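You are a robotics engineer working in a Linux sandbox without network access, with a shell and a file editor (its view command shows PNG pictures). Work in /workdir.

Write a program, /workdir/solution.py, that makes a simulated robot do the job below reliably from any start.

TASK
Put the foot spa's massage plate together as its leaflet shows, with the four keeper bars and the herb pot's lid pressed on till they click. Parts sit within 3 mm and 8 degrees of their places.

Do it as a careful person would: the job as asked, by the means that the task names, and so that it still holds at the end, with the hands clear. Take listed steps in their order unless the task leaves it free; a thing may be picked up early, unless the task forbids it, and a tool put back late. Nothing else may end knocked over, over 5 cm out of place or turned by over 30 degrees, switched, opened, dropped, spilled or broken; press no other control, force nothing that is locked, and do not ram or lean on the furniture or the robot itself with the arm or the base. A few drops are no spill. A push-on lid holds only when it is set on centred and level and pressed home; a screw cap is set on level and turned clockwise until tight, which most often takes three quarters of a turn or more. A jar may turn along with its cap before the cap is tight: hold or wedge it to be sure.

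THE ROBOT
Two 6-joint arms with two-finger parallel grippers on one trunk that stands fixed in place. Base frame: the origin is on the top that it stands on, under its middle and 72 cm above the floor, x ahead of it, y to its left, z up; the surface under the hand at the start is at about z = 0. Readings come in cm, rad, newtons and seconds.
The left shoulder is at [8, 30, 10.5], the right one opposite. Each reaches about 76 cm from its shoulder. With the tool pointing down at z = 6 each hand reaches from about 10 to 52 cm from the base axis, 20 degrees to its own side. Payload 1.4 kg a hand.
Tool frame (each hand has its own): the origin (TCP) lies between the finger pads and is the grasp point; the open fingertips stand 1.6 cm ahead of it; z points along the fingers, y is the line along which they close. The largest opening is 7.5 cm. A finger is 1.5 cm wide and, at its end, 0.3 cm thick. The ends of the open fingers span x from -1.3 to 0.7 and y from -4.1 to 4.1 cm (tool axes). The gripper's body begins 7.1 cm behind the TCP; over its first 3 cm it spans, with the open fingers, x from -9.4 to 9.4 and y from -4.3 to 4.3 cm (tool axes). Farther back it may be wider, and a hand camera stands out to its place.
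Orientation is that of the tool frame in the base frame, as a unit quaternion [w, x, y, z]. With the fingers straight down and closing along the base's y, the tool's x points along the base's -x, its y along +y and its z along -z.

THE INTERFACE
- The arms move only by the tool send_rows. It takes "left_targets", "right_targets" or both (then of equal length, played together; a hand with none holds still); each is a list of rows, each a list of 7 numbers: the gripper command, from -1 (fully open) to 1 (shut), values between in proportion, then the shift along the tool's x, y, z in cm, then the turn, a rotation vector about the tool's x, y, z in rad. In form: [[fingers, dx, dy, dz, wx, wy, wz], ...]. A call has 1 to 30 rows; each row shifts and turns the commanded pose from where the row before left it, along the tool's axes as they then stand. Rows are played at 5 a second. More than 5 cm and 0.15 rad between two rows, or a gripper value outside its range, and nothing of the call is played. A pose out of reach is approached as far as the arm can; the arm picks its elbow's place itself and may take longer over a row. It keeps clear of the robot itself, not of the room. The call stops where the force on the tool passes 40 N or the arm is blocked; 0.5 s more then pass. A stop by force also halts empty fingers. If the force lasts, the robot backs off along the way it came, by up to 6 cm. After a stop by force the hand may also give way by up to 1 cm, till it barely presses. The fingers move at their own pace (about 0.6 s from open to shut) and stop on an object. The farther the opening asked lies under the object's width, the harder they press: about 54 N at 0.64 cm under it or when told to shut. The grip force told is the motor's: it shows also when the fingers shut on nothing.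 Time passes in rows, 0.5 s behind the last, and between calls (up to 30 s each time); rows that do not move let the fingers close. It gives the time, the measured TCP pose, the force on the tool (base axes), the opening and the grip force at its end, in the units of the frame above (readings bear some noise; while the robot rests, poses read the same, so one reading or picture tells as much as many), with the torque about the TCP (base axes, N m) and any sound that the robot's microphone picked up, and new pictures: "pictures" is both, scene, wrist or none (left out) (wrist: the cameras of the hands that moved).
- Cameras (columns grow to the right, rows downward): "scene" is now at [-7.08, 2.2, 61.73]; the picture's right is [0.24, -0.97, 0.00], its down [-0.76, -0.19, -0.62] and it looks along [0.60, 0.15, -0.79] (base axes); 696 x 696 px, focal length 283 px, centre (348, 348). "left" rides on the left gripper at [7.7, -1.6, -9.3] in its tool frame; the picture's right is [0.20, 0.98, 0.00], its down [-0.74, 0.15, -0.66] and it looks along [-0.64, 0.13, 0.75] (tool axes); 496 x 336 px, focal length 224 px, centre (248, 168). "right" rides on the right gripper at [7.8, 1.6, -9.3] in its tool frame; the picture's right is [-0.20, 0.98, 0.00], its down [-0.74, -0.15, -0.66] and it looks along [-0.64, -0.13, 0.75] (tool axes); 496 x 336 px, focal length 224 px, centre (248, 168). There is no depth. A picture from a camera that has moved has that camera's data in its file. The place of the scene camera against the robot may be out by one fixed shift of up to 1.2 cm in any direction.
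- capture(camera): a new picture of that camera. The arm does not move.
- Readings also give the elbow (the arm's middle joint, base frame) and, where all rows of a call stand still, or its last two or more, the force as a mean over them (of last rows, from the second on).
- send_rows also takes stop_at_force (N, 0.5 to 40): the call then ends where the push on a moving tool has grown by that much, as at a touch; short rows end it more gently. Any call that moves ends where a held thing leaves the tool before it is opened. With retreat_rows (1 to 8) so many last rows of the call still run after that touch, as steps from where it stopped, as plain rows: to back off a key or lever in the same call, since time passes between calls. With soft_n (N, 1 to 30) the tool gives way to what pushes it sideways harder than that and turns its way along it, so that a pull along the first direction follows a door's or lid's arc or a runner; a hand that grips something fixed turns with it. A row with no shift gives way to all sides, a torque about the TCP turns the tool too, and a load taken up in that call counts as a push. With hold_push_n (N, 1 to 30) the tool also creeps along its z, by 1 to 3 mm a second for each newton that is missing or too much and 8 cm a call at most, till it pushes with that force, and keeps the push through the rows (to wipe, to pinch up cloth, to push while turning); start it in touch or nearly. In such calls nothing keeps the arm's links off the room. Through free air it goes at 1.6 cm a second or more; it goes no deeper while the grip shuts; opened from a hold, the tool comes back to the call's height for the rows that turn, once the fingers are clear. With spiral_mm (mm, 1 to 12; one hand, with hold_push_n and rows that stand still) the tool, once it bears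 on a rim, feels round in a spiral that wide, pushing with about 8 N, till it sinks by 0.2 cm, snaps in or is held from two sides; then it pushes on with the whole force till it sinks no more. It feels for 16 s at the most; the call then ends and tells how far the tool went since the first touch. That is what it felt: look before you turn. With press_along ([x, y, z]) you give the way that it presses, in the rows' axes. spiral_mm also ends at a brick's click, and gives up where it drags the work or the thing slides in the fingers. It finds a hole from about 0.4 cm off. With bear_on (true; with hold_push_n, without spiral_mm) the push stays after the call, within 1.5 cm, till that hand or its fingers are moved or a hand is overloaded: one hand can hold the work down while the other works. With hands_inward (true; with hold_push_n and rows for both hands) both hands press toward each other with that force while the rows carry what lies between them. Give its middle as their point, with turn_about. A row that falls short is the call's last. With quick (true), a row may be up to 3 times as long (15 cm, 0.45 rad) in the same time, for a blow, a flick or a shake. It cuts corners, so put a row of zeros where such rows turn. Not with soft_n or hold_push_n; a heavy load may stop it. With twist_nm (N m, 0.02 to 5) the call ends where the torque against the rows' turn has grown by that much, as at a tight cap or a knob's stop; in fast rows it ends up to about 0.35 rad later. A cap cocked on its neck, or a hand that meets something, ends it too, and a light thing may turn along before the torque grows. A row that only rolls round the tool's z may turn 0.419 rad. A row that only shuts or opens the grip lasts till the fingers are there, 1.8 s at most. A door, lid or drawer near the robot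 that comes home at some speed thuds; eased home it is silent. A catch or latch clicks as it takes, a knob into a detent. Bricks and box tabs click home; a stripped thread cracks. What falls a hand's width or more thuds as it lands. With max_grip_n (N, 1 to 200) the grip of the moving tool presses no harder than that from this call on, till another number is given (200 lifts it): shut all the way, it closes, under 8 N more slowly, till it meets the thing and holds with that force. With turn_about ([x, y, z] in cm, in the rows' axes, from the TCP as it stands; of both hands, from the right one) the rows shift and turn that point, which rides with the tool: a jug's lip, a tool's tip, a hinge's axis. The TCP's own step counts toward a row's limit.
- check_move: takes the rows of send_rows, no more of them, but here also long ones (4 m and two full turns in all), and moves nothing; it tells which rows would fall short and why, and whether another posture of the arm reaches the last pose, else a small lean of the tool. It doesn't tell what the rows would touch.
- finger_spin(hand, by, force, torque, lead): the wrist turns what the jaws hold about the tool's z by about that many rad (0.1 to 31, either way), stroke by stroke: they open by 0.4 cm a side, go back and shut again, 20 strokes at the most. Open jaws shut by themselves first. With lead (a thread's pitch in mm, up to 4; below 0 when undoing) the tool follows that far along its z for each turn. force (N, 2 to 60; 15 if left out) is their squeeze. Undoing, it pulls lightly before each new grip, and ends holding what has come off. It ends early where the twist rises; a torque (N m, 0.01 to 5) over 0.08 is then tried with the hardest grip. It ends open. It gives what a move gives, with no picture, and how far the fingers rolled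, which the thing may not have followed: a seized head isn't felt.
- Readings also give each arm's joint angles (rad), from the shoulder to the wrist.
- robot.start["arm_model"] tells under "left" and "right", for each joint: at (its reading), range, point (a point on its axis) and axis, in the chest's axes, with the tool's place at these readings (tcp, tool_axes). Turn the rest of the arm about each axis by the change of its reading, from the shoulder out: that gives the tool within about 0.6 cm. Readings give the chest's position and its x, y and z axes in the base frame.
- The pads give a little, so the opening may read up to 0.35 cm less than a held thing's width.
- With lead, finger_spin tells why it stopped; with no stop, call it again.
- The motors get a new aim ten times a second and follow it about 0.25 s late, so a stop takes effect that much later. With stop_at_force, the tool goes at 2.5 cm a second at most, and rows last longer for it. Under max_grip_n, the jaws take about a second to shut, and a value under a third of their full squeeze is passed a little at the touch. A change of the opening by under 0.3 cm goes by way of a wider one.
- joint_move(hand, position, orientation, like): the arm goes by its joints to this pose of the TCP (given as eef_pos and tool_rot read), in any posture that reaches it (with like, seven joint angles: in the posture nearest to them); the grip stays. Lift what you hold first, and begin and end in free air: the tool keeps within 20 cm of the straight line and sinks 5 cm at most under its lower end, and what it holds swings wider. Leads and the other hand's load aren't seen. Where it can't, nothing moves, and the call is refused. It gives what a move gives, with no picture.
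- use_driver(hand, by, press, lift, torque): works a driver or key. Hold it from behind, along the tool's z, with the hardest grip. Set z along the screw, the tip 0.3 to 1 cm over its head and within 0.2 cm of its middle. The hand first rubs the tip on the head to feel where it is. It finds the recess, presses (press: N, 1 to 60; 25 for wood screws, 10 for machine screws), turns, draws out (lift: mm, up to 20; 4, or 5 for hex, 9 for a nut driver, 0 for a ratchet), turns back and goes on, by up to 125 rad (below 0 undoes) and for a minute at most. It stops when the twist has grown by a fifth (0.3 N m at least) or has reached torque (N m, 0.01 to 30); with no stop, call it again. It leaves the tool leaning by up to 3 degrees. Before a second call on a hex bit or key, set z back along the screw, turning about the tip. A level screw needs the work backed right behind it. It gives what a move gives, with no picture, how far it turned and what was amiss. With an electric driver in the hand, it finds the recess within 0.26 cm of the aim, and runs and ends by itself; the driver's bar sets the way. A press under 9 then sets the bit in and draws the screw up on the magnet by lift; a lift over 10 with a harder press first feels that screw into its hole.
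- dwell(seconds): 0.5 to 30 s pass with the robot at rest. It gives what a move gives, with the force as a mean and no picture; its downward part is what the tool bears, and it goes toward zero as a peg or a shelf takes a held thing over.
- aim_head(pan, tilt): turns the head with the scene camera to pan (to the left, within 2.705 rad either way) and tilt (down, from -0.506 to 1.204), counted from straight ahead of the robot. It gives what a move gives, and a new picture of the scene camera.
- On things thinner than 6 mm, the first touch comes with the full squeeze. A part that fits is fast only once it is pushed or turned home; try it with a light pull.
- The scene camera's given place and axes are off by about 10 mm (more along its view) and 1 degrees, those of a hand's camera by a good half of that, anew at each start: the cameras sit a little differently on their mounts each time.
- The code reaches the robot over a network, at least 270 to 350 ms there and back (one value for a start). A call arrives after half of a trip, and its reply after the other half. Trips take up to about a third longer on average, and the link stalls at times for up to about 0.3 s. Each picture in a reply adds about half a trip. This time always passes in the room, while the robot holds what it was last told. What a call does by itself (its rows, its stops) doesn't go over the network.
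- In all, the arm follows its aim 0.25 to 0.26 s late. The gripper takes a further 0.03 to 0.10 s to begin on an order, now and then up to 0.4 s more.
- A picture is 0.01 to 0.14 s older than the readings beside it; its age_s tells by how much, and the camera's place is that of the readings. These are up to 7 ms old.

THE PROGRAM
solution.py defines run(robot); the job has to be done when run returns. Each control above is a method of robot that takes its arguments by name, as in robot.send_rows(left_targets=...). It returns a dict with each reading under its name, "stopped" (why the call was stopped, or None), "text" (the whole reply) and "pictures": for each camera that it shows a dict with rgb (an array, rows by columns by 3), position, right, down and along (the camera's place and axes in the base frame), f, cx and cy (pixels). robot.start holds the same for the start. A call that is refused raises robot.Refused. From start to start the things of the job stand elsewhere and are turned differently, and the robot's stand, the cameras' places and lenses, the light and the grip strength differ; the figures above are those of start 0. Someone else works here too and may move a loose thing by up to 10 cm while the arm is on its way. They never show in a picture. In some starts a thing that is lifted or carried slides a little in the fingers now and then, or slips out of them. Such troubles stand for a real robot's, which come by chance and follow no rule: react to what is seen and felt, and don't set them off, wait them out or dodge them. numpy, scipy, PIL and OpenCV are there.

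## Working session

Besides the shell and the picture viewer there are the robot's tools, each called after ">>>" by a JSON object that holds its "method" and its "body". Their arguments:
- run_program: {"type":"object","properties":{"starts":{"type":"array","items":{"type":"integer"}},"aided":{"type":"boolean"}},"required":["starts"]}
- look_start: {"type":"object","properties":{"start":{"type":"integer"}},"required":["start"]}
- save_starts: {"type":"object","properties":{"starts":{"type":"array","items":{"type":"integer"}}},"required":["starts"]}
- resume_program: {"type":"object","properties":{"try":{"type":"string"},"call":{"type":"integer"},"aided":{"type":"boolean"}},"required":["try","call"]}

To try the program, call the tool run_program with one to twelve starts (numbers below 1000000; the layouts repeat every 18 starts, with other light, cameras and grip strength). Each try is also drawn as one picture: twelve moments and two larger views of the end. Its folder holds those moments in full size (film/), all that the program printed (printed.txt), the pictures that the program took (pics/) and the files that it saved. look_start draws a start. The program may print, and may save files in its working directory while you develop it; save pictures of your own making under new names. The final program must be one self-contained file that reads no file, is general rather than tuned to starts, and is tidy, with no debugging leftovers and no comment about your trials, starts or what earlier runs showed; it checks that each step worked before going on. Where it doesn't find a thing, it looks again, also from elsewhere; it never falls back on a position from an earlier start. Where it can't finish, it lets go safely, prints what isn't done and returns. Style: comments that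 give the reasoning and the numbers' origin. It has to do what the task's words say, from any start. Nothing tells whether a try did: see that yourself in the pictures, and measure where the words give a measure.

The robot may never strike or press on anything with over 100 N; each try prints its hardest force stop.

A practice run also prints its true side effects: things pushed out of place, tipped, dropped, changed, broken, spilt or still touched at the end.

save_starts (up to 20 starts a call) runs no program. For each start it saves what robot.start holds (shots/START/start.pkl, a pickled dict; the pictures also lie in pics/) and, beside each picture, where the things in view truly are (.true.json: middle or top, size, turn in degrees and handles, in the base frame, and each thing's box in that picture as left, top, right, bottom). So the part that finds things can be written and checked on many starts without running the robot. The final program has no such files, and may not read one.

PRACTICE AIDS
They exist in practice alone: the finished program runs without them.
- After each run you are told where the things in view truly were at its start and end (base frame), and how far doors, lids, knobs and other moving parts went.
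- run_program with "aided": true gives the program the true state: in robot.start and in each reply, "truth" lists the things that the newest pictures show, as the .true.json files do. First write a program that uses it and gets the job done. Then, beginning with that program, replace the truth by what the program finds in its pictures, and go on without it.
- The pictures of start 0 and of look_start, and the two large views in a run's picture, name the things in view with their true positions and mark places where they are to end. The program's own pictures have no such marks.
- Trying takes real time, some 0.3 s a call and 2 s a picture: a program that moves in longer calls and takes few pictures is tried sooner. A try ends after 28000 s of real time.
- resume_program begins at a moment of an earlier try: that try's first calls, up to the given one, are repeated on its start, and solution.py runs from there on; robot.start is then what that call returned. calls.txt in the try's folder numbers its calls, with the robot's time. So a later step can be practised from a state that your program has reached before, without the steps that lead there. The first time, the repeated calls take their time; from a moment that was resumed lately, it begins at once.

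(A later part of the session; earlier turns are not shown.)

```bash
cd /workdir && cat src/a_geo.py src/c_shapes.py src/i_survey.py
```

```text
import copy
import functools
import itertools

import cv2
import numpy as np
from scipy.spatial import ConvexHull
from scipy.spatial.transform import Rotation

# --------------------------------------------------------------------------------------
# Poses: 4 x 4 matrices, lengths in cm.
# --------------------------------------------------------------------------------------

EX, EY, EZ = np.eye(3)
DEG = np.pi / 180
inv = np.linalg.inv
norm = np.linalg.norm


def unit(v):
    return v / (norm(v, axis=-1, keepdims=True) + 1e-12)


def rot(vector):
    return cv2.Rodrigues(np.asarray(vector, float))[0]


def rotvec(R):
    return Rotation.from_matrix(R).as_rotvec()


def pose(p=(0, 0, 0), R=np.eye(3)):
    T = np.eye(4)
    T[:3, :3], T[:3, 3] = R, p
    return T


def apply(T, points):
    return np.asarray(points, float) @ T[:3, :3].T + T[:3, 3]


def shifted(T, shift):
    T = np.array(T)
    T[..., :3, 3] += shift
    return T


def nudged(T, twist):
    """T shifted by twist[:3] and turned about its own origin by twist[3:] (outer axes)."""
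    return pose(T[:3, 3] + twist[:3], rot(twist[3:]) @ T[:3, :3])


def twist_between(A, B):
    """The twist that nudges A to B; either may be a row of poses."""
    turn = rotvec(B[..., :3, :3] @ np.swapaxes(A[..., :3, :3], -1, -2))
    return np.concatenate([B[..., :3, 3] - A[..., :3, 3], turn], axis=-1)


def turn_between(a, b):
    """The least turn that takes direction a to direction b."""
    axis = np.cross(a, b)
    return rot(unit(axis) * np.arctan2(norm(axis), a @ b))


def yawed(p, yaw):
    return pose(p, rot(EZ * yaw))


def yaw_of(T):
    return np.arctan2(T[1, 0], T[0, 0])
from b_fit import *
# --------------------------------------------------------------------------------------
# The things' shapes, measured in close-up pictures.  The plate's frame has its origin on the
# mat under its middle, x toward its far edge and z up.
# --------------------------------------------------------------------------------------

MAT = 0.9                            # the work board's thickness
SLAB, WALL, SLOT, PEG = 0.6, 3.0, 2.02, 3.8   # heights of floor, walls, slot floors and peg tips
WALLS, LANES, SLOTS, PEGS = (-11.5, -4.5, 4.5, 11.5), (-8, 8), (-5, 0, 5), (-2.5, 2.5)
POST, RING, POST_TOP, RING_TOP = (-4, 0), (4, 0), 1.77, 1.28


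def plate_shape():
    s = Shape()
    for y in WALLS:
        s.box((-7.5, 7.5), (y - 0.5, y + 0.5), (0, SLOT))
        for a, b in ((-7.5, -5.62), (-4.38, -0.62), (0.62, 4.38), (5.62, 7.5)):
            # The slots are 0.84 wide and open out by 0.2 a side at the top.
            s.solid([(x, y + side, z) for side in (-0.5, 0.5) for z, more in ((WALL, 0), (WALL - 0.2, 0.2), (SLAB, 0.2))
                     for x in (max(a - more, -7.5), min(b + more, 7.5))])
            for k in (-1, 1):
                s.line((a, y + k / 2, WALL), (b, y + k / 2, WALL), -k * EY)
        for k in (-1, 1):
            s.line((-7.5, y + k / 2, SLAB), (7.5, y + k / 2, SLAB), k * EY, 30)
            s.line((7.5 * k, y - 0.5, WALL), (7.5 * k, y + 0.5, WALL), -k * EX)
            s.line((7.5 * k, y - 0.5, SLAB), (7.5 * k, y + 0.5, SLAB), k * EX)
            for x in (-7.5, 7.5):
                s.line((x, y + k / 2, SLAB + 0.1), (x, y + k / 2, WALL - 0.1), count=5)
            for x in SLOTS:
                s.line((x - 0.32, y + k / 2, SLOT), (x + 0.32, y + k / 2, SLOT))
                for side in (-0.42, 0.42):
                    s.line((x + side, y + k / 2, SLOT + 0.1), (x + side, y + k / 2, WALL - 0.3))
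        for x in PEGS:
            s.cone((x, y), (WALL + 0.1, 0.25), (WALL + 0.45, 0.25), count=2)
    for k in (-1, 1):
        s.line((8.5 * k, -11.5, SLAB), (8.5 * k, 11.5, SLAB), -k * EX, 50)
        s.line((-7, 13 * k, SLAB), (7, 13 * k, SLAB), -k * EY, 30)
        for j in (-1, 1):            # cleats hide the middle of the lower rim
            s.line((8.5 * k, 6.5 * j, 0.15), (8.5 * k, 11.5 * j, 0.15), -k * EX)
            s.line((3.5 * j, 13 * k, 0.15), (7 * j, 13 * k, 0.15), -k * EY)
    corners = [(7, 11.5), (-7, 11.5), (-7, -11.5), (7, -11.5)]
    for i, corner in enumerate(corners):
        for z in (0.15, SLAB):
            s.circle((*corner, z), 1.5, 1, 6, (i * np.pi / 2, (i + 1) * np.pi / 2))
    s.solid([(x + 1.5 * np.cos(a), y + 1.5 * np.sin(a), z) for x, y in corners
             for a in np.arange(12) * np.pi / 6 for z in (0, SLAB)])
    for radius, side in ((2.3, 1), (1.945, -1)):
        s.circle((*RING, RING_TOP), radius, side, 32)
        s.circle((*RING, SLAB), radius, -side, 32)
    for a in np.arange(8) * np.pi / 4:
        s.solid([(RING[0] + r * np.cos(a + b), r * np.sin(a + b), z)
                 for r in (2.1, 2.3) for b in (0, np.pi / 4) for z in (0, RING_TOP)])
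    s.cone(POST, (SLAB + 0.1, 0.585), (POST_TOP - 0.25, 0.585), count=3)
    s.circle((*POST, SLAB), 0.585, -1, 12)
    s.circle((*POST, POST_TOP), 0.485, 1, 12)
    s.drum(POST, (0, 0.585), (POST_TOP - 0.2, 0.585), (POST_TOP, 0.485))
    s.spots = np.array([(x, y + d, SLAB, 0.25) for x in PEGS for y in LANES for d in (-1.8, 0, 1.8)])
    return s


def board_shape():
    """The mat on the work board and the plate's outline: what can be made out from afar."""
    s = Shape(filter_=(2.5, -1.9, 0))            # darkens the green mat, not wood and white
    for x, k in ((-23.1, -1), (9.55, 1)):
        s.line((x, -27, 0), (x, 27, 0), k * EX, 70)
        s.line((-22, 28.37 * k, 0), (8.5, 28.37 * k, 0), k * EY, 45)
        s.line((-7, 13 * k, 0.3), (7, 13 * k, 0.3), -k * EY, 20)
    s.line((-8.5, -11.5, 0.2), (-8.5, 11.5, 0.2), EX, 30)
    s.box((-7.5, 7.5), (-12, 12), (1, WALL))
    return s


BOARD = board_shape()


# A finger's outline in the tool's frame as (x, distance from its gripping face, z).
FINGER_BACK = [(0.47, 0.32, 1.64), (0.49, 0.8, -1.11), (0.47, 2.39, -4.84)]
FINGER_FLARE = [(0.48, -0.02, 1.46), (-0.64, 0.05, 1.64), (-1.93, 0.06, 0.24), (-5.41, 0.31, -3.57)]


@functools.lru_cache(maxsize=8)
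def hand_shape(opening):
    s = Shape()
    for side in (-1, 1):
        def placed(points):
            return (np.array(points, float) + EY * opening / 2) * [1, side, 1]
        for chain in (placed(FINGER_BACK), placed(FINGER_FLARE)):
            for a, b in zip(chain, chain[1:]):
                s.line(a, b)
        waist = [(0.49, 0, -1.11), FINGER_BACK[1], (-3.2, 0.1, -1.11), (-3.2, 0.4, -1.11)]
        s.solid(placed(waist + FINGER_FLARE[:3] + [FINGER_BACK[0], (-0.64, 0.3, 1.64), (0.48, 0, 1.64)]))
        s.solid(placed(waist + [FINGER_BACK[2], FINGER_FLARE[3]]
                       + [(x, y, -7) for x in (0.5, -8) for y in (0.3, 2.45)]))
    s.box((-9, 0.5), (-4.5, 4.5), (-14, -5.9))
    return s


PLATE = plate_shape()


# Each loose part has its origin in its middle.  Round parts have their axis along z; a bar is
# long along x.
def roller_shape(side, near, far, rough, filter_):
    """A roller seen through a filter that turns its colour black and leaves its steel pins bright."""
    s = Shape(rough, filter_)
    s.cone((0, 0), (-2.4, side), (2.4, side), -1, 16)
    for k in (-1, 1):
        s.caps.append((2.85 * k, near, far, -1))
        s.cone((0, 0), *sorted([(2.9 * k, 0.29), (3.7 * k, 0.29)]), 1, 6)
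        s.circle((0, 0, 2.85 * k), 0.29, 1, 20)
    s.drum((0, 0), (-2.85, near), (2.85, near))
    s.drum((0, 0), (-3.9, 0.29), (3.9, 0.29))
    return s


def bar_shape(side, bottom, top, end, rims):
    """A bar is glossy: its sides mirror what is near, and its top may outshine the ground."""
    s = Shape()
    for k in (-1, 1):
        s.line((-7.1, side * k, top), (7.1, side * k, top), count=28)
        s.fold((-7, side * k, bottom), (7, side * k, bottom), -EZ, k * EY, 0, 14)
        for z, face in ((bottom, -EZ), (top, EZ)):
            s.fold((end * k, -0.28, z), (end * k, 0.28, z), face, k * EX, 1, 9)
    s.solid([(a * x, b * y, z) for a, b in itertools.product((-1, 1), (-1, 1))
             for x, y in ((end, 0.3), (7.2, side)) for z in (bottom, top)])
    for x in rims:
        s.spots = np.vstack([s.spots, (x, 0, top + 0.03, 0.28)])
        s.circle((x, 0, top), 0.28, count=18)
    return s


BAR_ON_SIDE = bar_shape(0.525, -0.55, 0.65, 7.36, ())        # its corners are rounded the other way


def pot_shape():
    s = Shape()
    s.circle((0, 0, 1.33), 1.884)
    s.circle((0, 0, 1.25), 1.48)
    s.circle((0, 0, 0.4), 1.41, count=24)        # the herbs' level
    s.circle((0, 0, -1.37), 1.87)
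    s.cone((0, 0), (-1.1, 1.86), (1.2, 1.86), count=8)
    s.drum((0, 0), (-1.42, 1.87), (0.4, 1.87))
    for a in np.arange(12) * np.pi / 6:
        s.solid([(r * np.cos(a + b), r * np.sin(a + b), z)
                 for r in (1.6, 1.88) for b in (0, np.pi / 6) for z in (0, 1.31)])
    return s


def pumice_shape():
    """The dark foot is smooth and round; the stone on it is uneven, so little of it is used."""
    s = Shape()
    s.circle((0, 0, -1.7), 2.09, count=60)
    s.circle((0, 0, -0.29), 1.99, count=60)
    s.cone((0, 0), (-1.6, 2.09), (-0.4, 2.09), count=6)
    s.cone((0, 0), (0, 1.99), (1, 1.99), count=4)
    s.caps.append((1.45, 1.8, 1.8, 0))
    s.drum((0, 0), (-1.7, 2.09), (-0.4, 2.09))
    s.drum((0, 0), (-0.29, 1.9), (1.1, 1.9), (1.62, 1.55))
    return s


def lid_shape():
    s = Shape()
    levels = (-0.29, 1.99), (0.56, 1.99), (0.77, 1.81)
    for z, radius in levels:
        s.circle((0, 0, z), radius)
    s.cone((0, 0), (-0.1, 1.99), (0.55, 1.99), count=3)
    s.drum((0, 0), *levels)
    s.spots = np.array([(r * np.cos(a), r * np.sin(a), 0.78, 0.14)
                        for r, count in ((0.6, 6), (1.3, 12)) for a in np.arange(count) * 2 * np.pi / count])
    return s


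def cradle_shape():
    """The cheeks that carry the loose rollers beside the plate."""
    s = Shape()
    for x, y, k in itertools.product((-6, 0, 6), (-22.5, 22.5), (-1, 1)):
        ys = (y + 3.15 * k, y + 3.75 * k)
        s.box((x - 1.3, x + 1.3), ys, (0, 1.4))
        s.box((x - 1.3, x - 0.62), ys, (0, 1.9))
        s.box((x + 0.62, x + 1.3), ys, (0, 1.9))
    return s


CRADLES = cradle_shape()
from h_plan import *
# --------------------------------------------------------------------------------------
# Survey: finding the board and the loose parts by colour, in pictures redrawn from above.
# --------------------------------------------------------------------------------------

CELL = 0.25                          # about one pixel of the scene camera
TABLE = np.stack(np.meshgrid(np.arange(0, 78, CELL), np.arange(-62, 62, CELL), [0], indexing="ij"), axis=-1)[:, :, 0]

# Measured colours as log(red / green), log(blue / green) and log(brightness), each relative to
# the plate's white, which takes out a camera's cast: (means, spreads).
PALETTE = {
    "brown": ((0.37, -0.31, -1.3), (0.08, 0.1, 0.4)),
    "orange": ((0.54, -0.68, -0.85), (0.09, 0.18, 0.4)),
    "teal": ((-0.65, 0.05, -1), (0.16, 0.06, 0.4)),
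    "green": ((-0.26, -0.55, -1.1), (0.08, 0.14, 0.45)),
    "dark": ((0.09, -0.02, -1.25), (0.07, 0.07, 0.35)),
    "grey": ((0, 0.04, -0.45), (0.05, 0.05, 0.3)),
    "white": ((0, 0, 0.08), (0.04, 0.05, 0.17)),
    "mat": ((-0.19, 0.01, -0.55), (0.04, 0.04, 0.3)),
    "wood": ((0.17, -0.24, -0.4), (0.06, 0.11, 0.3)),
    "green cloth": ((-0.55, -0.2, -0.9), (0.12, 0.07, 0.4)),
    "yellow cloth": ((0.05, -0.8, -0.7), (0.06, 0.2, 0.4)),
    "blue cloth": ((-0.3, 0.3, -0.5), (0.1, 0.1, 0.4))}
# How much each colour speaks for a kind, the most distinct kinds first.  The herbs are dark, and
# a bar has a grey sheen.
LOOKS = {BROWN: {"brown": 1}, ORANGE: {"orange": 1, "brown": 0.3}, TEAL: {"teal": 1}, POT: {"green": 1.2, "dark": 0.3},
         LID: {"white": 1.1}, BAR: {"dark": 1, "grey": 0.9}, PUMICE: {"grey": 1, "dark": 0.6, "white": 0.6}}


def from_above(view, height):
    return sample(view.rgb, view.pixels(apply(inv(view.T), TABLE + EZ * height))).clip(0)


def stencil_axes(reach, yaw):
    """For each cell of a square stencil, its place in a frame that is turned by yaw."""
    u, v = np.mgrid[-reach:reach + CELL / 2:CELL, -reach:reach + CELL / 2:CELL]
    return u * np.cos(yaw) + v * np.sin(yaw), v * np.cos(yaw) - u * np.sin(yaw)


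def filtered(image, stencil):
    return cv2.filter2D(np.float32(image), -1, np.float32(stencil), borderType=cv2.BORDER_CONSTANT)


def find_plate(view):
    """The plate's pose, or None.  The view's camera is corrected so that it sees the plate there."""
    top = np.log(from_above(view, MAT) + 10)
    green = top[..., 1] - top[..., 0]
    green = np.clip(green - np.median(green), 0, 0.25)       # the mat is greener than the wood
    guesses = []
    for yaw in np.arange(-30, 31, 2.5) * DEG:
        x, y = stencil_axes(42, yaw)
        outside, plate = off_board(x, y), (np.abs(x) < 8.5) & (np.abs(y) < 13)
        mat, rest = (outside < -0.7) & ~plate, (-0.7 < outside) & (outside < 2) | plate
        score = filtered(green, mat / mat.sum() - rest / rest.sum())
        guesses.append((score.max(), yawed(TABLE.reshape(-1, 3)[score.argmax()] + EZ * MAT, yaw)))
    guess = max(guesses, key=lambda guess: guess[0])[1]
    fit = refine(view, BOARD, guess, guess, spread(2, 2), (10, 8, 6, 4, 3, 2, 2))
    if fit.share < 0.6:
        return None
    # The board lies level on the table, so its seeming tilt and height are the camera's errors.
    eye = view.T[:3, 3]
    x, y, _ = eye + turn_between(fit.T[:3, 2], EZ) @ (fit.T[:3, 3] - eye)
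    plate = yawed((x, y, MAT), yaw_of(fit.T))
    view.T = plate @ inv(fit.T) @ view.T
    return plate


def white_of(view, plate):
    """The colour of the plate's lit floor in this picture."""
    points = np.array(list(itertools.product(range(-7, 8), range(-10, 11), [SLAB])), float)
    M = inv(view.T) @ plate
    colours = sample(view.rgb, view.pixels(apply(M, points[view.shows(PLATE, M, points)])))
    return np.median(colours[colours.sum(axis=1) >= np.median(colours.sum(axis=1))], axis=0)


def tints(top, white):
    """For each colour of the palette, how likely each cell is to show it."""
    log = np.log(top / np.float32(white) + 0.03)
    features = np.dstack([log[..., 0] - log[..., 1], log[..., 2] - log[..., 1], log.mean(axis=2)])
    likely = {name: (1 + (((features - np.float32(mean)) / np.float32(sigma)) ** 2).sum(axis=2) / 6) ** -4.5
              / np.float32(np.prod(sigma)) for name, (mean, sigma) in PALETTE.items()}
    total = sum(likely.values())
    return {name: value / total for name, value in likely.items()}


def blobs(tint, plain, kind, count):
    """The best (score, place, yaw) of patches that have the kind's size and tint, and plain ground all round."""
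    a, b, r, h = kind.size
    a, b, r = (h, r, 0) if kind.lies else (a, b, r)
    yaws = np.arange(0, 180, 180 if r else 3 if kind is BAR else 15) * DEG
    scores = []
    for yaw in yaws:
        x, y = stencil_axes(np.ceil(a + r + 3), yaw)
        outside = beyond(np.abs(x) - a, np.abs(y) - b) - r
        inner, ring = outside < 0, (1 < outside) & (outside < 2.2)
        # The poorest side counts: the floor beyond the table's edge has plain ground on one side, too.
        sides = [ring & (way > 0) for way in (y, -y, x, -x)[:4 if r else 2]]
        around = np.min([filtered(plain, side / side.sum()) for side in sides], axis=0)
        scores.append(filtered(tint, inner / inner.sum()) + around - 1)
    scores, found = np.array(scores), []
    for _ in range(count):
        k, i, j = np.unravel_index(scores.argmax(), scores.shape)
        found.append((scores[k, i, j], TABLE[i, j], yaws[k]))
        x, y, _ = np.moveaxis(apply(inv(yawed(TABLE[i, j], yaws[k])), TABLE), -1, 0)
        scores[:, (np.abs(x) < 1.5 * (a + r)) & (np.abs(y) < b + r + 0.8)] = -1
    return found
```

```bash
cd /workdir && cat src/b_fit.py src/d_chain.py src/e_body.py
```

```text
from a_geo import *
# --------------------------------------------------------------------------------------
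# Model fitting: a thing's pose from the edges and dark spots that it shows in a picture.
# --------------------------------------------------------------------------------------


def edge_rows(points, along, bright):
    return np.hstack(np.broadcast_arrays(points, along, bright))


def arc_rows(middle, radius, bright, count, arc):
    a = arc[0] + (np.arange(count) + 0.5) / count * (arc[1] - arc[0])
    out = np.c_[np.cos(a), np.sin(a), 0 * a]
    return edge_rows(middle + radius * out, np.cross(EZ, out), -bright * out)


class Shape:
    """What a thing shows (edges, outlines of round parts, dark spots) and what it hides."""

    def __init__(self, rough=0.0, filter_=None):
        self.edges = np.zeros((0, 9))    # point, direction, way to the brighter side
        self.folds = np.zeros((0, 15))   # the same, and the normals of the two faces that meet there
        self.spots = np.zeros((0, 4))    # middle, radius
        self.cones, self.caps, self.solids = [], [], []
        self.rough = rough               # by how many cm the true outline may stray from this one
        self.filter = filter_            # weights of red, green and blue that show the thing best

    def add(self, other, T):
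        """Takes in another shape, one without round sides, that stands at the pose T."""
        def placed(rows):
            vectors = rows.reshape(len(rows), -1, 3) @ T[:3, :3].T
            vectors[:, 0] += T[:3, 3]
            return vectors.reshape(rows.shape)
        self.edges = np.vstack([self.edges, placed(other.edges)])
        self.folds = np.vstack([self.folds, placed(other.folds)])
        self.spots = np.vstack([self.spots, np.c_[placed(other.spots[:, :3]), other.spots[:, 3]]])
        self.solids += [planes @ inv(T) for planes in other.solids]

    def line(self, a, b, bright=(0, 0, 0), count=None):
        a, b = np.array(a, float), np.array(b, float)
        count = count or max(2, round(norm(b - a) / 0.35))
        points = a + np.outer((np.arange(count) + 0.5) / count, b - a)
        self.edges = np.vstack([self.edges, edge_rows(points, unit(b - a), bright)])

    def fold(self, a, b, first, second, bright, count):
        """An edge between two faces of one colour: it counts only where it is outline."""
        points = np.linspace(a, b, count)
        rows = edge_rows(points, unit(points[-1] - points[0]), bright * (first + second))
        self.folds = np.vstack([self.folds, np.hstack([rows, np.tile(np.r_[first, second], (count, 1))])])

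    def circle(self, middle, radius, bright=0, count=40, arc=(0, 2 * np.pi)):
        """A level circle; bright is 1 where its inside is the brighter side, -1 for its outside."""
        self.edges = np.vstack([self.edges, arc_rows(middle, radius, bright, count, arc)])

    def cone(self, middle, low, high, bright=0, count=4):
        """The two outlines of an upright cone's side, between two (height, radius) pairs."""
        self.cones.append((np.array(middle, float), low, high, bright, count))

    def solid(self, corners):
        self.solids.append(np.unique(ConvexHull(corners).equations.round(5), axis=0))

    def box(self, xs, ys, zs):
        self.solid(list(itertools.product(xs, ys, zs)))

    def drum(self, middle, *levels):
        """An upright round solid through (height, radius) pairs."""
        a = np.arange(20) * np.pi / 10
        self.solid([(middle[0] + r * np.cos(t), middle[1] + r * np.sin(t), z)
                    for z, r in levels for t in a])

    def edges_from(self, eye):
        """All edge samples, with the outlines of round parts as they are seen from that point."""
        facing = (self.folds[:, 9:].reshape(-1, 2, 3) * (eye - self.folds[:, None, :3])).sum(axis=2) > 0
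        parts = [self.edges, self.folds[facing[:, 0] != facing[:, 1], :9]]
        for middle, (z0, r0), (z1, r1), bright, count in self.cones:
            e, slope = eye - np.r_[middle, z0], (r1 - r0) / (z1 - z0)
            swing = np.arccos(np.clip((r0 + slope * e[2]) / (norm(e[:2]) + 1e-9), -1, 1))
            t = (np.arange(count) + 0.5) / count
            for a in np.arctan2(e[1], e[0]) + np.array([-swing, swing]):
                out = np.array([np.cos(a), np.sin(a), 0])
                points = np.r_[middle, 0] + np.outer(r0 + t * (r1 - r0), out) + np.outer(z0 + t * (z1 - z0), EZ)
                parts.append(edge_rows(points, unit(EZ + slope * out), -bright * out))
        for z, near, far, bright in self.caps:       # a drum's end: only half of its circle is outline
            facing = (eye[2] - z) * z > 0
            a = np.arctan2(eye[1], eye[0]) + np.pi * facing
            parts.append(arc_rows((0, 0, z), near if facing else far, bright, 24, (a - 1.4, a + 1.4)))
        return np.vstack(parts)

    def hides(self, eye, points, grow):
        """Which points lie behind the solids, grown by that much (all in the shape's frame)."""
        if not self.solids or not len(points):
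            return np.zeros(len(points), bool)
        planes = np.vstack(self.solids)
        first = np.cumsum([0] + [len(s) for s in self.solids[:-1]])
        rate = (points - eye) @ planes[:, :3].T
        rate[np.abs(rate) < 1e-9] = 1e-9
        t = (grow - planes[:, 3] - planes[:, :3] @ eye) / rate
        enter = np.maximum.reduceat(np.where(rate < 0, t, 0), first, axis=1)
        leave = np.minimum.reduceat(np.where(rate > 0, t, 1), first, axis=1)
        return (enter < leave).any(axis=1)


class View:
    """One picture, the camera's pose, and the things that may stand in front of others."""

    def __init__(self, picture, T=None, screens=()):
        self.rgb = cv2.GaussianBlur(picture["rgb"].astype(np.float32), (0, 0), 0.6)
        self.cache = {}
        self.f = picture["f"]
        self.centre = np.array([picture["cx"], picture["cy"]]) - 0.5
        axes = np.array([picture["right"], picture["down"], picture["along"]]).T
        self.told = pose(picture["position"], Rotation.from_matrix(axes).as_matrix())
        self.T = self.told if T is None else T
        self.screens = list(screens)     # (shape, pose in the camera's frame, margin)

    def image(self, shape):
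        """The picture through the shape's filter."""
        if shape.filter is None:
            return self.rgb
        if shape.filter not in self.cache:
            self.cache[shape.filter] = np.maximum(self.rgb @ np.float32(shape.filter), 0)[..., None].repeat(3, axis=2)
        return self.cache[shape.filter]

    def pixels(self, points):
        """Pixels of points given in the camera's frame."""
        return self.f * points[..., :2] / np.maximum(points[..., 2:], 0.1) + self.centre

    def inside(self, points, border=3):
        uv = self.pixels(points)
        size = np.array(self.rgb.shape[1::-1]) - 1
        return (points[:, 2] > 2) & (uv > border).all(axis=1) & (uv < size - border).all(axis=1)

    def shows(self, shape, M, points):
        """Which of a shape's points can be seen; M is its pose in the camera's frame."""
        seen = self.inside(apply(M, points))
        for other, N, grow in [(shape, M, -0.03)] + self.screens:
            to_other = inv(N)
            seen[seen] = ~other.hides(to_other[:3, 3], apply(to_other @ M, points[seen]), grow)
        return seen

    def outline(self, shape, M):
        """The visible edge samples: rows, pixels, normals in the picture and whether those
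        point to the brighter side (1) or that isn't known (0)."""
        rows = shape.edges_from(inv(M)[:3, 3])
        rows = rows[self.shows(shape, M, rows[:, :3])]
        uv = self.pixels(apply(M, rows[:, :3]))
        along = self.pixels(apply(M, rows[:, :3] + 0.01 * rows[:, 3:6])) - uv
        normal = unit(along)[:, ::-1] * [1, -1]
        across = self.pixels(apply(M, rows[:, :3] + 0.01 * rows[:, 6:9])) - uv
        side = np.sign((across * normal).sum(axis=1))
        normal[side < 0] *= -1
        return rows, uv, normal, np.abs(side)


def sample(image, uv):
    """The picture's values between its pixels."""
    flat = uv.reshape(len(uv), -1, 2).astype(np.float32)
    values = cv2.remap(image, flat, None, cv2.INTER_CUBIC, borderMode=cv2.BORDER_REPLICATE)
    return values.reshape(uv.shape[:-1] + image.shape[2:])


def find_edges(image, uv, normal, signed, reach):
    """Across each sample, the offset in pixels of the likeliest colour step, and its strength."""
    steps = np.arange(-reach - 1, reach + 1.01, 0.5)
    along = normal[:, ::-1] * [1, -1]
    grid = (uv[:, None, None] + steps[None, :, None, None] * normal[:, None, None]
            + np.array([-1, 0, 1])[None, None, :, None] * along[:, None, None])
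    profile = sample(image, grid).mean(axis=2)
    slope = profile[:, 2:] - profile[:, :-2]
    size = norm(slope, axis=2) / np.sqrt(3)
    size[(signed[:, None] > 0) & (slope.sum(axis=2) < 0)] = 0
    left, mid, right = size[:, :-2], size[:, 1:-1], size[:, 2:]
    where = steps[2:-2] + 0.25 * (left - right) / np.minimum(left - 2 * mid + right, -1e-6)
    # Contrast counts relative to the brightness, so that edges in shadow weigh as much.
    strength = mid / (20 + profile.mean(axis=2)[:, 2:-2])
    liking = np.where((mid >= left) & (mid > right), np.sqrt(strength), 0)
    best = (liking * np.exp(-0.5 * (np.clip(where, -99, 99) / (0.6 * reach)) ** 2)).argmax(axis=1)
    each = np.arange(len(uv))
    return where[each, best], liking[each, best] ** 2


def find_spots(image, uv, radius, reach):
    """The middle of the dark spot nearest to each pixel, and how much darker than its rim it is."""
    found, depth = uv.copy(), np.zeros(len(uv))
    for i, (at, r) in enumerate(zip(uv, radius)):
        half = int(reach + 2 * r + 4)
        patch = cv2.getRectSubPix(image, (2 * half + 1, 2 * half + 1), tuple(at.round()))
        log = np.log(patch.mean(axis=2) + 10)
        dark = cv2.GaussianBlur(log, (0, 0), 1.1 * r + 0.6) - cv2.GaussianBlur(log, (0, 0), 0.55 * r + 0.2)
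        y, x = np.mgrid[-half:half + 1, -half:half + 1]
        peaks = (dark == cv2.dilate(dark, np.ones((3, 3)))) & (np.hypot(x, y) <= reach + 0.8)
        liking = np.where(peaks, dark * np.exp(-0.5 * (x * x + y * y) / (reach + 1) ** 2), 0)
        v, u = np.unravel_index(liking.argmax(), liking.shape)
        if liking[v, u] > 0:
            near = np.hypot(x - x[v, u], y - y[v, u]) <= 1.2 * r + 1
            mass = np.maximum(dark - 0.4 * dark[v, u], 0) * near
            found[i] = at.round() + [(mass * x).sum() / mass.sum(), (mass * y).sum() / mass.sum()]
            depth[i] = dark[v, u]
    return found, depth


def matches(view, shape, M, reach):
    """Pairs of model and picture: (model points, pixels, normals, weights)."""
    rows, uv, normal, signed = view.outline(shape, M)
    out = [(np.zeros((0, 3)), np.zeros((0, 2)), np.zeros((0, 2)), np.zeros(0))]
    if len(rows):
        offset, strength = find_edges(view.image(shape), uv, normal, signed, reach)
        # Below 1 % of contrast a step is grain; from 5 % on it is a sure edge.
        weight = np.clip((strength - 0.01) / 0.04, 0, 1)
        out.append((rows[:, :3], uv + np.where(weight > 0, offset, 0)[:, None] * normal, normal, weight))
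    spots = shape.spots
    if len(spots):
        rim = spots[:, None, :3] + spots[:, None, 3:] * np.array([EX, -EX, EY, -EY])
        spots = spots[view.shows(shape, M, rim.reshape(-1, 3)).reshape(-1, 4).all(axis=1)]
    if len(spots):
        points = apply(M, spots[:, :3])
        found, depth = find_spots(view.rgb, view.pixels(points), 0.85 * view.f * spots[:, 3] / points[:, 2], reach)
        # A spot's middle averages over its whole rim: it is worth about four edge samples.
        weight = 4 * np.clip((depth - 0.03) / 0.05, 0, 1)
        for normal in np.eye(2):
            out.append((spots[:, :3], found, np.tile(normal, (len(spots), 1)), weight))
    return [np.concatenate(column) for column in zip(*out)]


def misfit(view, M, points, found, normal):
    """Distances in pixels, and their rates for a twist of M in the camera's axes."""
    X = apply(M, points)
    error = ((view.pixels(X) - found) * normal).sum(axis=1)
    rate = np.c_[normal, -(normal * X[:, :2]).sum(axis=1) / X[:, 2]] * (view.f / X[:, 2:])
    return error, np.c_[rate, np.cross(X - M[:3, 3], rate)]


def spread(shift, turn, axes=np.eye(3)):
    """The information matrix of a pose that is known to so many cm and degrees along these axes."""
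    sigma = np.r_[np.ones(3) * shift, np.ones(3) * turn * DEG]
    B = np.kron(np.eye(2), axes)
    return B @ np.diag(sigma ** -2.0) @ B.T


class Fit:
    """A fitted pose T, the share of its visible samples that the picture bears out, and their number."""

    def __init__(self, T, share, count, information):
        self.T, self.share, self.count, self.information = T, share, count, information


def refine(view, shape, T, expected, information, reaches=(6, 4, 3, 2, 2)):
    """Moves the pose T till the shape lies on the picture's edges, held by what is expected."""
    to_camera = inv(view.T)
    B = np.kron(np.eye(2), to_camera[:3, :3])
    share, count, H = 0, 0, information
    stray = view.f * shape.rough / norm(T[:3, 3] - view.T[:3, 3])
    for reach in reaches:
        points, found, normal, weight = matches(view, shape, to_camera @ T, reach + round(stray))
        if len(points) < 8:
            return Fit(T, 0, 0, information)
        for _ in range(3):
            error, rate = misfit(view, to_camera @ T, points, found, normal)
            rate = rate @ B
            w = weight / (1 + (error / (0.3 * reach + stray)) ** 2) ** 2 / (1 + stray)
            H = rate.T @ (w[:, None] * rate) + information
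            pull = information @ twist_between(T, expected) - rate.T @ (w * error)
            T = nudged(T, np.linalg.solve(H, pull))
        count = len(points)
        share = np.mean(np.minimum(weight, 1) * (np.abs(error) < 1 + 0.5 * stray))
    return Fit(T, share, count, H)


def edge_maps(view, shape):
    """Edge strength for 16 directions of brightening, softened so that a near miss still scores."""
    key = ("edges", shape.filter)
    if key not in view.cache:
        log = np.log(view.image(shape) + 20)
        gx, gy = (cv2.Sobel(log, cv2.CV_32F, *d) / 8 for d in ((1, 0), (0, 1)))
        maps, channels = np.zeros((16,) + log.shape[:2], np.float32), np.ones((1, 3))
        for k in range(8):
            cos, sin = np.float32([np.cos(k * np.pi / 8), np.sin(k * np.pi / 8)])
            across, along = gx * cos + gy * sin, gy * cos - gx * sin
            clean = np.clip(np.sqrt(cv2.transform(across ** 2, channels))
                            - 1.5 * np.sqrt(cv2.transform(along ** 2, channels)), 0, 0.08)
            rising = cv2.transform(across, channels) > 0
            for j, part in ((k, clean * rising), (k + 8, clean * ~rising)):
                maps[j] = cv2.GaussianBlur(cv2.dilate(part, np.ones((2, 2))), (0, 0), 1.2)
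        maps[:, [0, -1]] = maps[:, :, [0, -1]] = 0     # this border stands for all that lies beyond it
        view.cache[key] = maps
    return view.cache[key]


def slide(view, shape, T, radius, keep=2):
    """The best (score, pose) pairs for the shape when it is slid across the picture."""
    M = inv(view.T) @ T
    rows, uv, normal, signed = view.outline(shape, M)
    if len(rows) < 8:
        return []
    maps = edge_maps(view, shape)
    bins = np.round(np.arctan2(normal[:, 1], normal[:, 0]) * 8 / np.pi).astype(int)
    score = np.zeros((2 * radius + 1,) * 2, np.float32)
    for b, sure, at in zip(bins, signed, uv.round()):
        for j in (b,) if sure else (b, b + 8):
            score += cv2.getRectSubPix(maps[j % 16], score.shape, tuple(at))
    peaks = np.argwhere(score == cv2.dilate(score, np.ones((7, 7))))
    middle = uv.mean(axis=0) - view.centre
    out = []
    for v, u in peaks[np.argsort(-score[tuple(peaks.T)])[:keep]]:
        turn = turn_between(np.r_[middle, view.f], np.r_[middle + [u - radius, v - radius], view.f])
        out.append((score[v, u] / len(rows), view.T @ pose(R=turn) @ M))
    return out


def locate(view, shape, expected, information, guesses, radius, tries=5):
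    """Slides each guess over the picture, refines the most promising ones and gives the best fit."""
    starts = sorted((s for T in guesses for s in slide(view, shape, T, radius)), key=lambda s: -s[0])
    fits = [refine(view, shape, T, expected, information) for _, T in starts[:tries]]
    return max(fits, key=lambda fit: fit.share * fit.count ** 0.25, default=Fit(expected, 0, 0, information))
from a_geo import *
# --------------------------------------------------------------------------------------
# Kinematics.  An arm is a turret, three parallel pitch joints and a two-joint wrist whose
# axes meet, so both directions have a closed form.  Everything here takes whole arrays.
# --------------------------------------------------------------------------------------

JOINTS = [0, 1, 3, 4, 5, 6]          # the third of the seven readings is no joint on these arms
DOWN = np.diag([-1.0, 1.0, -1.0])    # the tool's axes with the fingers straight down


def turns(axis, angles):
    """Poses that turn about axis 0, 1 or 2 by these angles."""
    T = np.zeros(np.shape(angles) + (4, 4)) + np.eye(4)
    i, j = (axis + 1) % 3, (axis + 2) % 3
    T[..., i, i] = T[..., j, j] = np.cos(angles)
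    T[..., j, i], T[..., i, j] = np.sin(angles), -np.sin(angles)
    return T


def wrapped(angle):
    return (angle + np.pi) % (2 * np.pi) - np.pi


class Chain:
    """The arm as its motors read it, measured from the model in the first reply."""

    def __init__(self, start, side):
        model = start["arm_model"][side]
        chest = pose(start["chest position"], Rotation.from_matrix(np.array(start["chest axes"]).T).as_matrix())
        at, self.limits = np.array(model["at"])[JOINTS], np.array(model["range"])[JOINTS]
        points, axes = np.array(model["point"])[JOINTS], unit(np.array(model["axis"])[JOINTS])
        if axes[0, 2] < 0:               # a mirrored arm counts its turret the other way
            at[0] *= -1
            self.limits[0] = -self.limits[0, ::-1]
        self.base = chest @ pose(points[0])
        tool = pose(model["tcp"], Rotation.from_matrix(np.array(model["tool_axes"]).T).as_matrix())
        wrist = points[5] + axes[5] * ((points[4] - points[5]) @ axes[5])
        self.to_tool = pose(-apply(inv(tool), wrist) * [1, 0, 1])
        # In the arm's own plane a point is the complex number height + i * reach.
        flat = (np.vstack([points[1:4], wrist]) - points[0]) @ rot(EZ * at[0])
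        flat = flat[:, 2] + 1j * flat[:, 0]
        self.shoulder = flat[0]
        self.links = np.diff(flat) * np.exp(-1j * np.cumsum(at[1:4]))
        self.limits[2, 0] = np.angle(self.links[0] / self.links[1]) + 0.15     # never quite stretched

    def joints(self, q):
        """The places of shoulder, elbow, forearm's end and wrist."""
        links = self.links * np.exp(1j * np.cumsum(q[..., 1:4], axis=-1))
        flat = self.shoulder + np.cumsum(np.concatenate([0 * links[..., :1], links], axis=-1), axis=-1)
        return apply(self.base, np.stack([flat.imag * np.cos(q[..., :1]), flat.imag * np.sin(q[..., :1]), flat.real], -1))

    def forward(self, q):
        T = (self.base @ turns(2, q[..., 0]) @ turns(1, q[..., 1:4].sum(axis=-1))
             @ turns(0, q[..., 4] - np.pi / 2) @ turns(2, q[..., 5]))
        T[..., :3, 3] = self.joints(q)[..., 3, :]
        return T @ self.to_tool

    def inverse(self, T):
        """Joint angles, elbow up; where the arm is too short, it stretches toward the pose."""
        W = inv(self.base) @ T @ inv(self.to_tool)
        turret = np.arctan2(W[..., 1, 3], W[..., 0, 3])
        W = turns(2, -turret) @ W
        pitch = np.arctan2(W[..., 0, 2], W[..., 2, 2]) % (2 * np.pi)
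        target = W[..., 2, 3] + 1j * W[..., 0, 3] - self.shoulder - self.links[2] * np.exp(1j * pitch)
        a, b = np.abs(self.links[:2])
        cosine = (np.abs(target) ** 2 - a * a - b * b) / (2 * a * b)
        bend = np.arccos(np.clip(cosine, -1, 1))
        upper = np.angle(target) - np.arctan2(b * np.sin(bend), a + b * np.cos(bend))
        shoulder = wrapped(upper - np.angle(self.links[0]))
        elbow = upper + bend - np.angle(self.links[1]) - shoulder
        return np.stack([turret, shoulder, elbow, pitch - shoulder - elbow,
                         np.pi / 2 - np.arcsin(np.clip(W[..., 1, 2], -1, 1)),
                         np.arctan2(W[..., 1, 0], W[..., 1, 1])], axis=-1)

    def slack(self, q):
        """How far, in rad, the nearest joint is from its stop; below 0 the pose is out of reach."""
        return np.minimum(q - self.limits[:, 0], self.limits[:, 1] - q).min(axis=-1)
from c_shapes import *
from d_chain import *


class Body(Chain):
    """The arm as it truly stands: the chain with its errors, learnt from sightings of the plate."""

    # Spreads of: the base's pose, the joints' zeros, their give per rad, and the tool's pose.
    # Together they make up the centimetre and the 2 to 6 degrees by which the readings are off.
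    SPREAD = np.r_[1.5, 1.5, 0.7, DEG * np.r_[0.7, 0.7, 1, 0.8, 0.7, 0.7, 2.5, 1.5, 3], [0.6 * DEG] * 6,
                   [0.25] * 3, [0.3 * DEG] * 3]
    MIDDLE = np.array([0, 0.5, 1.4, 1.1, np.pi / 2, 0])     # a usual working posture
    SCATTER = inv(spread(0.08, 0.2))                        # what the model leaves unexplained

    def __init__(self, start, side):
        super().__init__(start, side)
        self.errors = np.zeros(len(self.SPREAD))
        self.covariance = np.eye(len(self.SPREAD))          # of the errors, in units of their spreads
        self.sightings = []              # (joint angles, the tool's true pose, its weights)

    def true_pose(self, q, errors=None):
        e = self.errors if errors is None else errors
        T = self.forward(q + e[6:12] + e[12:18] * (q - self.MIDDLE))
        return nudged(self.base, e[:6]) @ inv(self.base) @ T @ nudged(np.eye(4), e[18:])

    def angles_for(self, T):
        """The readings at which the tool truly has the pose T."""
        e = self.errors
        q = self.inverse(self.base @ inv(nudged(self.base, e[:6])) @ T @ inv(nudged(np.eye(4), e[18:])))
        return (q - e[6:12] + e[12:18] * self.MIDDLE) / (1 + e[12:18])

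    def rates(self, q):
        """How the tool's pose changes with each error."""
        T = self.true_pose(q)
        return np.stack([twist_between(T, self.true_pose(q, self.errors + 1e-3 * step)) / 1e-3
                         for step in np.diag(self.SPREAD)], axis=-1)

    def doubt(self, q):
        """The covariance of the tool's true pose."""
        rate = self.rates(q)
        return rate @ self.covariance @ rate.T + self.SCATTER

    def learn(self, q, T, covariance):
        """Takes in a sighting; gives the twist that is left between the model and it."""
        information = inv(covariance + self.SCATTER)
        self.sightings = self.sightings[-50:] + [(q, T, np.linalg.cholesky(information).T)]
        angles, poses, weights = map(np.array, zip(*self.sightings))
        for _ in range(2):
            miss = (weights @ twist_between(self.true_pose(angles), poses)[..., None])[..., 0]
            trust = 1 / np.sqrt(1 + (miss ** 2).mean(axis=1, keepdims=True) / 9)
            rate = np.vstack(trust[..., None] * weights @ self.rates(angles))
            self.covariance = inv(rate.T @ rate + np.eye(len(self.SPREAD)))
            pull = rate.T @ (trust * miss).ravel() - self.errors / self.SPREAD
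            self.errors = self.errors + self.SPREAD * (self.covariance @ pull)
        return self.SCATTER @ information @ twist_between(self.true_pose(q), T)
```

```bash
cd /workdir && cat dev.py && cat mk.sh && cat ed.py && wc -l mock*.py && cat build.py && cat nt.sh
```

```text
import os; os.environ["OMP_NUM_THREADS"]="1"; os.environ["OPENBLAS_NUM_THREADS"]="1"
import sys,pickle,time,traceback,shutil; sys.path.insert(0,'/workdir')
import sol
from sol import *
cv2.setNumThreads(1)
SPY=[None];F=[None]
def say(*a):
    if F[0] is None: F[0]=open('notes.txt','w')
    print(*a,file=F[0],flush=True)
class Spy:
    def __init__(s,robot): s.r=robot;s.start=robot.start;s.Refused=robot.Refused;s.f=open('log.pk','wb');s.n=0;s.last=robot.start;s.dump(('start',robot.start));s.truth=robot.start.get('truth');s.t=0;SPY[0]=s
    def dump(s,x): pickle.dump(x,s.f);s.f.flush()
    def __getattr__(s,name):
        def call(**kw):
            try: r=getattr(s.r,name)(**kw)
            except s.Refused as e: say('  REFUSED',name,e);raise
            s.n+=1;s.dump(('call',s.n,name,kw,r));s.last=r;s.t=r.get('t',s.t)
            if r.get('truth'): s.truth=r['truth']
            extra=[f'{k}: {v}' for k,v in r.items() if k in('heard','stopped') and v]
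            extra+=[l[:160] for l in r['text'].split('\n') if 'out of reach' in l or 'fall short' in l]
            if extra: say(f'    [{s.n} t{s.t}]',*extra)
            return r
        return call
def tw(e): return '('+' '.join(f'{x:.1f}' for x in e[:3]*10)+' | '+' '.join(f'{x:.1f}' for x in e[3:]/DEG)+')'
def at(T): return '['+' '.join(f'{x:.1f}' for x in T[:3,3])+']'
def posture(arm,T):
    q=arm.body.angles_for(T);return f'tilt {np.arccos(min(1,-T[2,2]))/DEG:.0f} pitch {180-q[1:4].sum()/DEG:.0f} side {q[4]/DEG-90:.0f} roll {q[5]/DEG:.0f}'
LAST=[]
_refine=sol.refine
def refine(view,shape,T,expected,*a,**k):
    f=_refine(view,shape,T,expected,*a,**k);f.shape=shape;f.exp=expected;LAST.append(f);return f
sol.refine=refine
def name_of(shape): return next((k.name for k in STEPS if k.shape is shape),'plate')
def logfit(what,arm,view,fit,VT=None):
    s=SPY[0];s.dump(('fit',s.n,what,arm.side,name_of(getattr(fit,'shape',None)),view.T if VT is None else VT,fit.T,getattr(fit,'exp',fit.T),arm.mount,arm.width,fit.share))
def wrap(cls,name,static=False):
    def deco(f):
        old=getattr(cls,name)
        def new(*a,**k): return f(old,*a,**k)
        setattr(cls,name,staticmethod(new) if static else new)
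    return deco
def best(): return max(LAST,key=lambda f:f.share,default=Fit(np.eye(4),0,0,None))
def nearest(T): return min(LAST,key=lambda f:norm(twist_between(f.T,T)*[1,1,.1,3,3,3]),default=Fit(T,0,0,None))
@wrap(Bench,'fix')
def _(old,self,arm,view,model):
    LAST.clear();before=arm.tool;VT=view.T;ok=old(self,arm,view,model);f=best();logfit('fix',arm,view,f,VT)
    say(f'   {SPY[0].n} fix {arm.side[0]} {f.share:.2f}/{f.count}',tw(twist_between(before,arm.tool)) if ok else 'NO');return ok
ARM=[None]
@wrap(Bench,'look')
def _(old,self,arm): ARM[0]=arm;return old(self,arm)
@wrap(Bench,'sight')
def _(old,self,arm,part,view):
    LAST.clear();before=part.T;ok=old(self,arm,part,view);f=nearest(part.T) if ok else best();logfit('sight',arm,view,f)
    say(f'   {SPY[0].n} sight {part.kind.name} {f.share:.2f}/{f.count}',(tw(twist_between(before,part.kind.like(part.T,before)))+at(part.T)+('' if part.upright else ' NOT UPRIGHT')) if ok else 'NO');return ok
@wrap(Bench,'find_in_hand',True)
def _(old,arm,view,*a):
    LAST.clear();before=arm.hold;ok=old(arm,view,*a);f=nearest(arm.tool@arm.hold) if ok else best();logfit('hand',arm,view,f)
    say(f'   {SPY[0].n} hand {f.share:.2f}/{f.count}',tw(twist_between(before,arm.load.kind.like(arm.hold,before))) if ok else 'NO');return ok
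@wrap(Bench,'shows_seated')
def _(old,self,view,seat,*a):
    LAST.clear();ok=old(self,view,seat,*a);f=best();logfit('check',ARM[0],view,f)
    say(f'   {SPY[0].n} check {f.share:.2f}/{f.count}',tw(twist_between(seat.kind.like(seat.T,f.T),f.T)),ok or 'NO');return ok
@wrap(Bench,'spot')
def _(old,self,*a,**k):
    n=len(self.loose);old(self,*a,**k);say(f'  {SPY[0].n} spot',*[p.kind.name.split()[-1 if p.kind in(BAR,POT,LID) else 0]+at(p.T) for p in self.loose[n:]],'| missing',*[k.name for k in STEPS if self.missing(k)>0])
@wrap(Arm,'settle')
def _(old,self,T,*a,**k):
    n=SPY[0].n;old(self,T,*a,**k);say(f'   settled in {SPY[0].n-n}',tw(twist_between(T,self.tool)))
@wrap(Job,'take')
def _(old,self,arm,part,T):
    say(f'{SPY[0].n} t{SPY[0].t:.0f} TAKE {part.kind.name} {arm.side} {at(part.T)}',posture(arm,T));old(self,arm,part,T);say(f'   width {arm.width}')
@wrap(Job,'lower',True)
def _(old,arm,kind,T):
    n=SPY[0].n;say(f'  {n} lower {at(T@arm.hold if arm.load else T)}',posture(arm,T),tw(twist_between(T,arm.tool)));ok=old(arm,kind,T)
    say(f'   lowered in {SPY[0].n-n}',tw(twist_between(T,arm.tool)),SPY[0].last.get(arm.side+'_force'),ok or 'FAILED');return ok
for nm in('set_down','press','recover','search','calibrate'):
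    def mk(nm):
        @wrap(Job,nm)
        def _(old,self,*a,**k):
            if nm!='calibrate' or len(a[0].body.sightings)<3: say(f'{SPY[0].n} t{SPY[0].t:.0f} {nm.upper()}')
            return old(self,*a,**k)
    mk(nm)
def _print(*a): say(f'{SPY[0].n} t{SPY[0].t:.0f} >>',*a);print(f'[{SPY[0].n}]',*a)
sol.print=_print
def run(robot):
    shutil.copy('/workdir/sol.py','sol_used.py')
    t=time.process_time()
    try: sol.run(Spy(robot))
    except Exception: say(traceback.format_exc());print(traceback.format_exc()[-500:])
    say('cpu',time.process_time()-t,'t',SPY[0].t)
cd /workdir
for n in "$@"; do echo $n; done | xargs -P2 -n1 sh -c 'python3 mock.py $0 > /tmp/mock_$0.out 2>&1'
for n in "$@"; do echo $(cat /tmp/mock_$n.out | cut -c1-100 | uniq -s5 | sed 's/done: all parts.*/DONE/'); grep -E -B1 'SET_DOWN' /tmp/mock/$n/notes.txt >/dev/null; awk '/TAKE/{last=$0} /SET_DOWN/{print "    STAGE " last} /GUARD|REACH/{if(c++<3)print} /tilt [3-6][0-9] /{print "   " substr($0,1,100)}' /tmp/mock/$n/notes.txt; done
def sub(f,a,b):
    f='/workdir/src/'+f if f[1]=='_' and f[0]<'l' else f
    s=open(f).read();assert s.count(a)==1,(f,a,s.count(a));open(f,'w').write(s.replace(a,b))
def between(f,a,b,new):
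    f='/workdir/src/'+f;s=open(f).read();assert s.count(a)==1,(f,a,s.count(a));i=s.index(a);j=s.index(b,i+len(a));open(f,'w').write(s[:i]+new+s[j:])
66 mock.py
import glob,re
head=open('/workdir/src/head.txt').read()
out=head+'\n\n'.join(re.sub(r'^from [a-z]_\w+ import \*\n','',open(f).read(),flags=re.M).strip('\n')+'\n' for f in sorted(glob.glob('/workdir/src/[a-z]_*.py')))
open('/workdir/sol.py','w').write(out)
# nt.sh run from to : notes between two call numbers
awk -v a=$2 -v b=$3 '{if (match($0,/^ *\[?[0-9]+ /)) {s=substr($0,RSTART,RLENGTH); gsub(/[^0-9]/,"",s); n=s+0} if(n>=a && n<=b) print substr($0,1,170)}' /workdir/runs/$1/notes.txt
```

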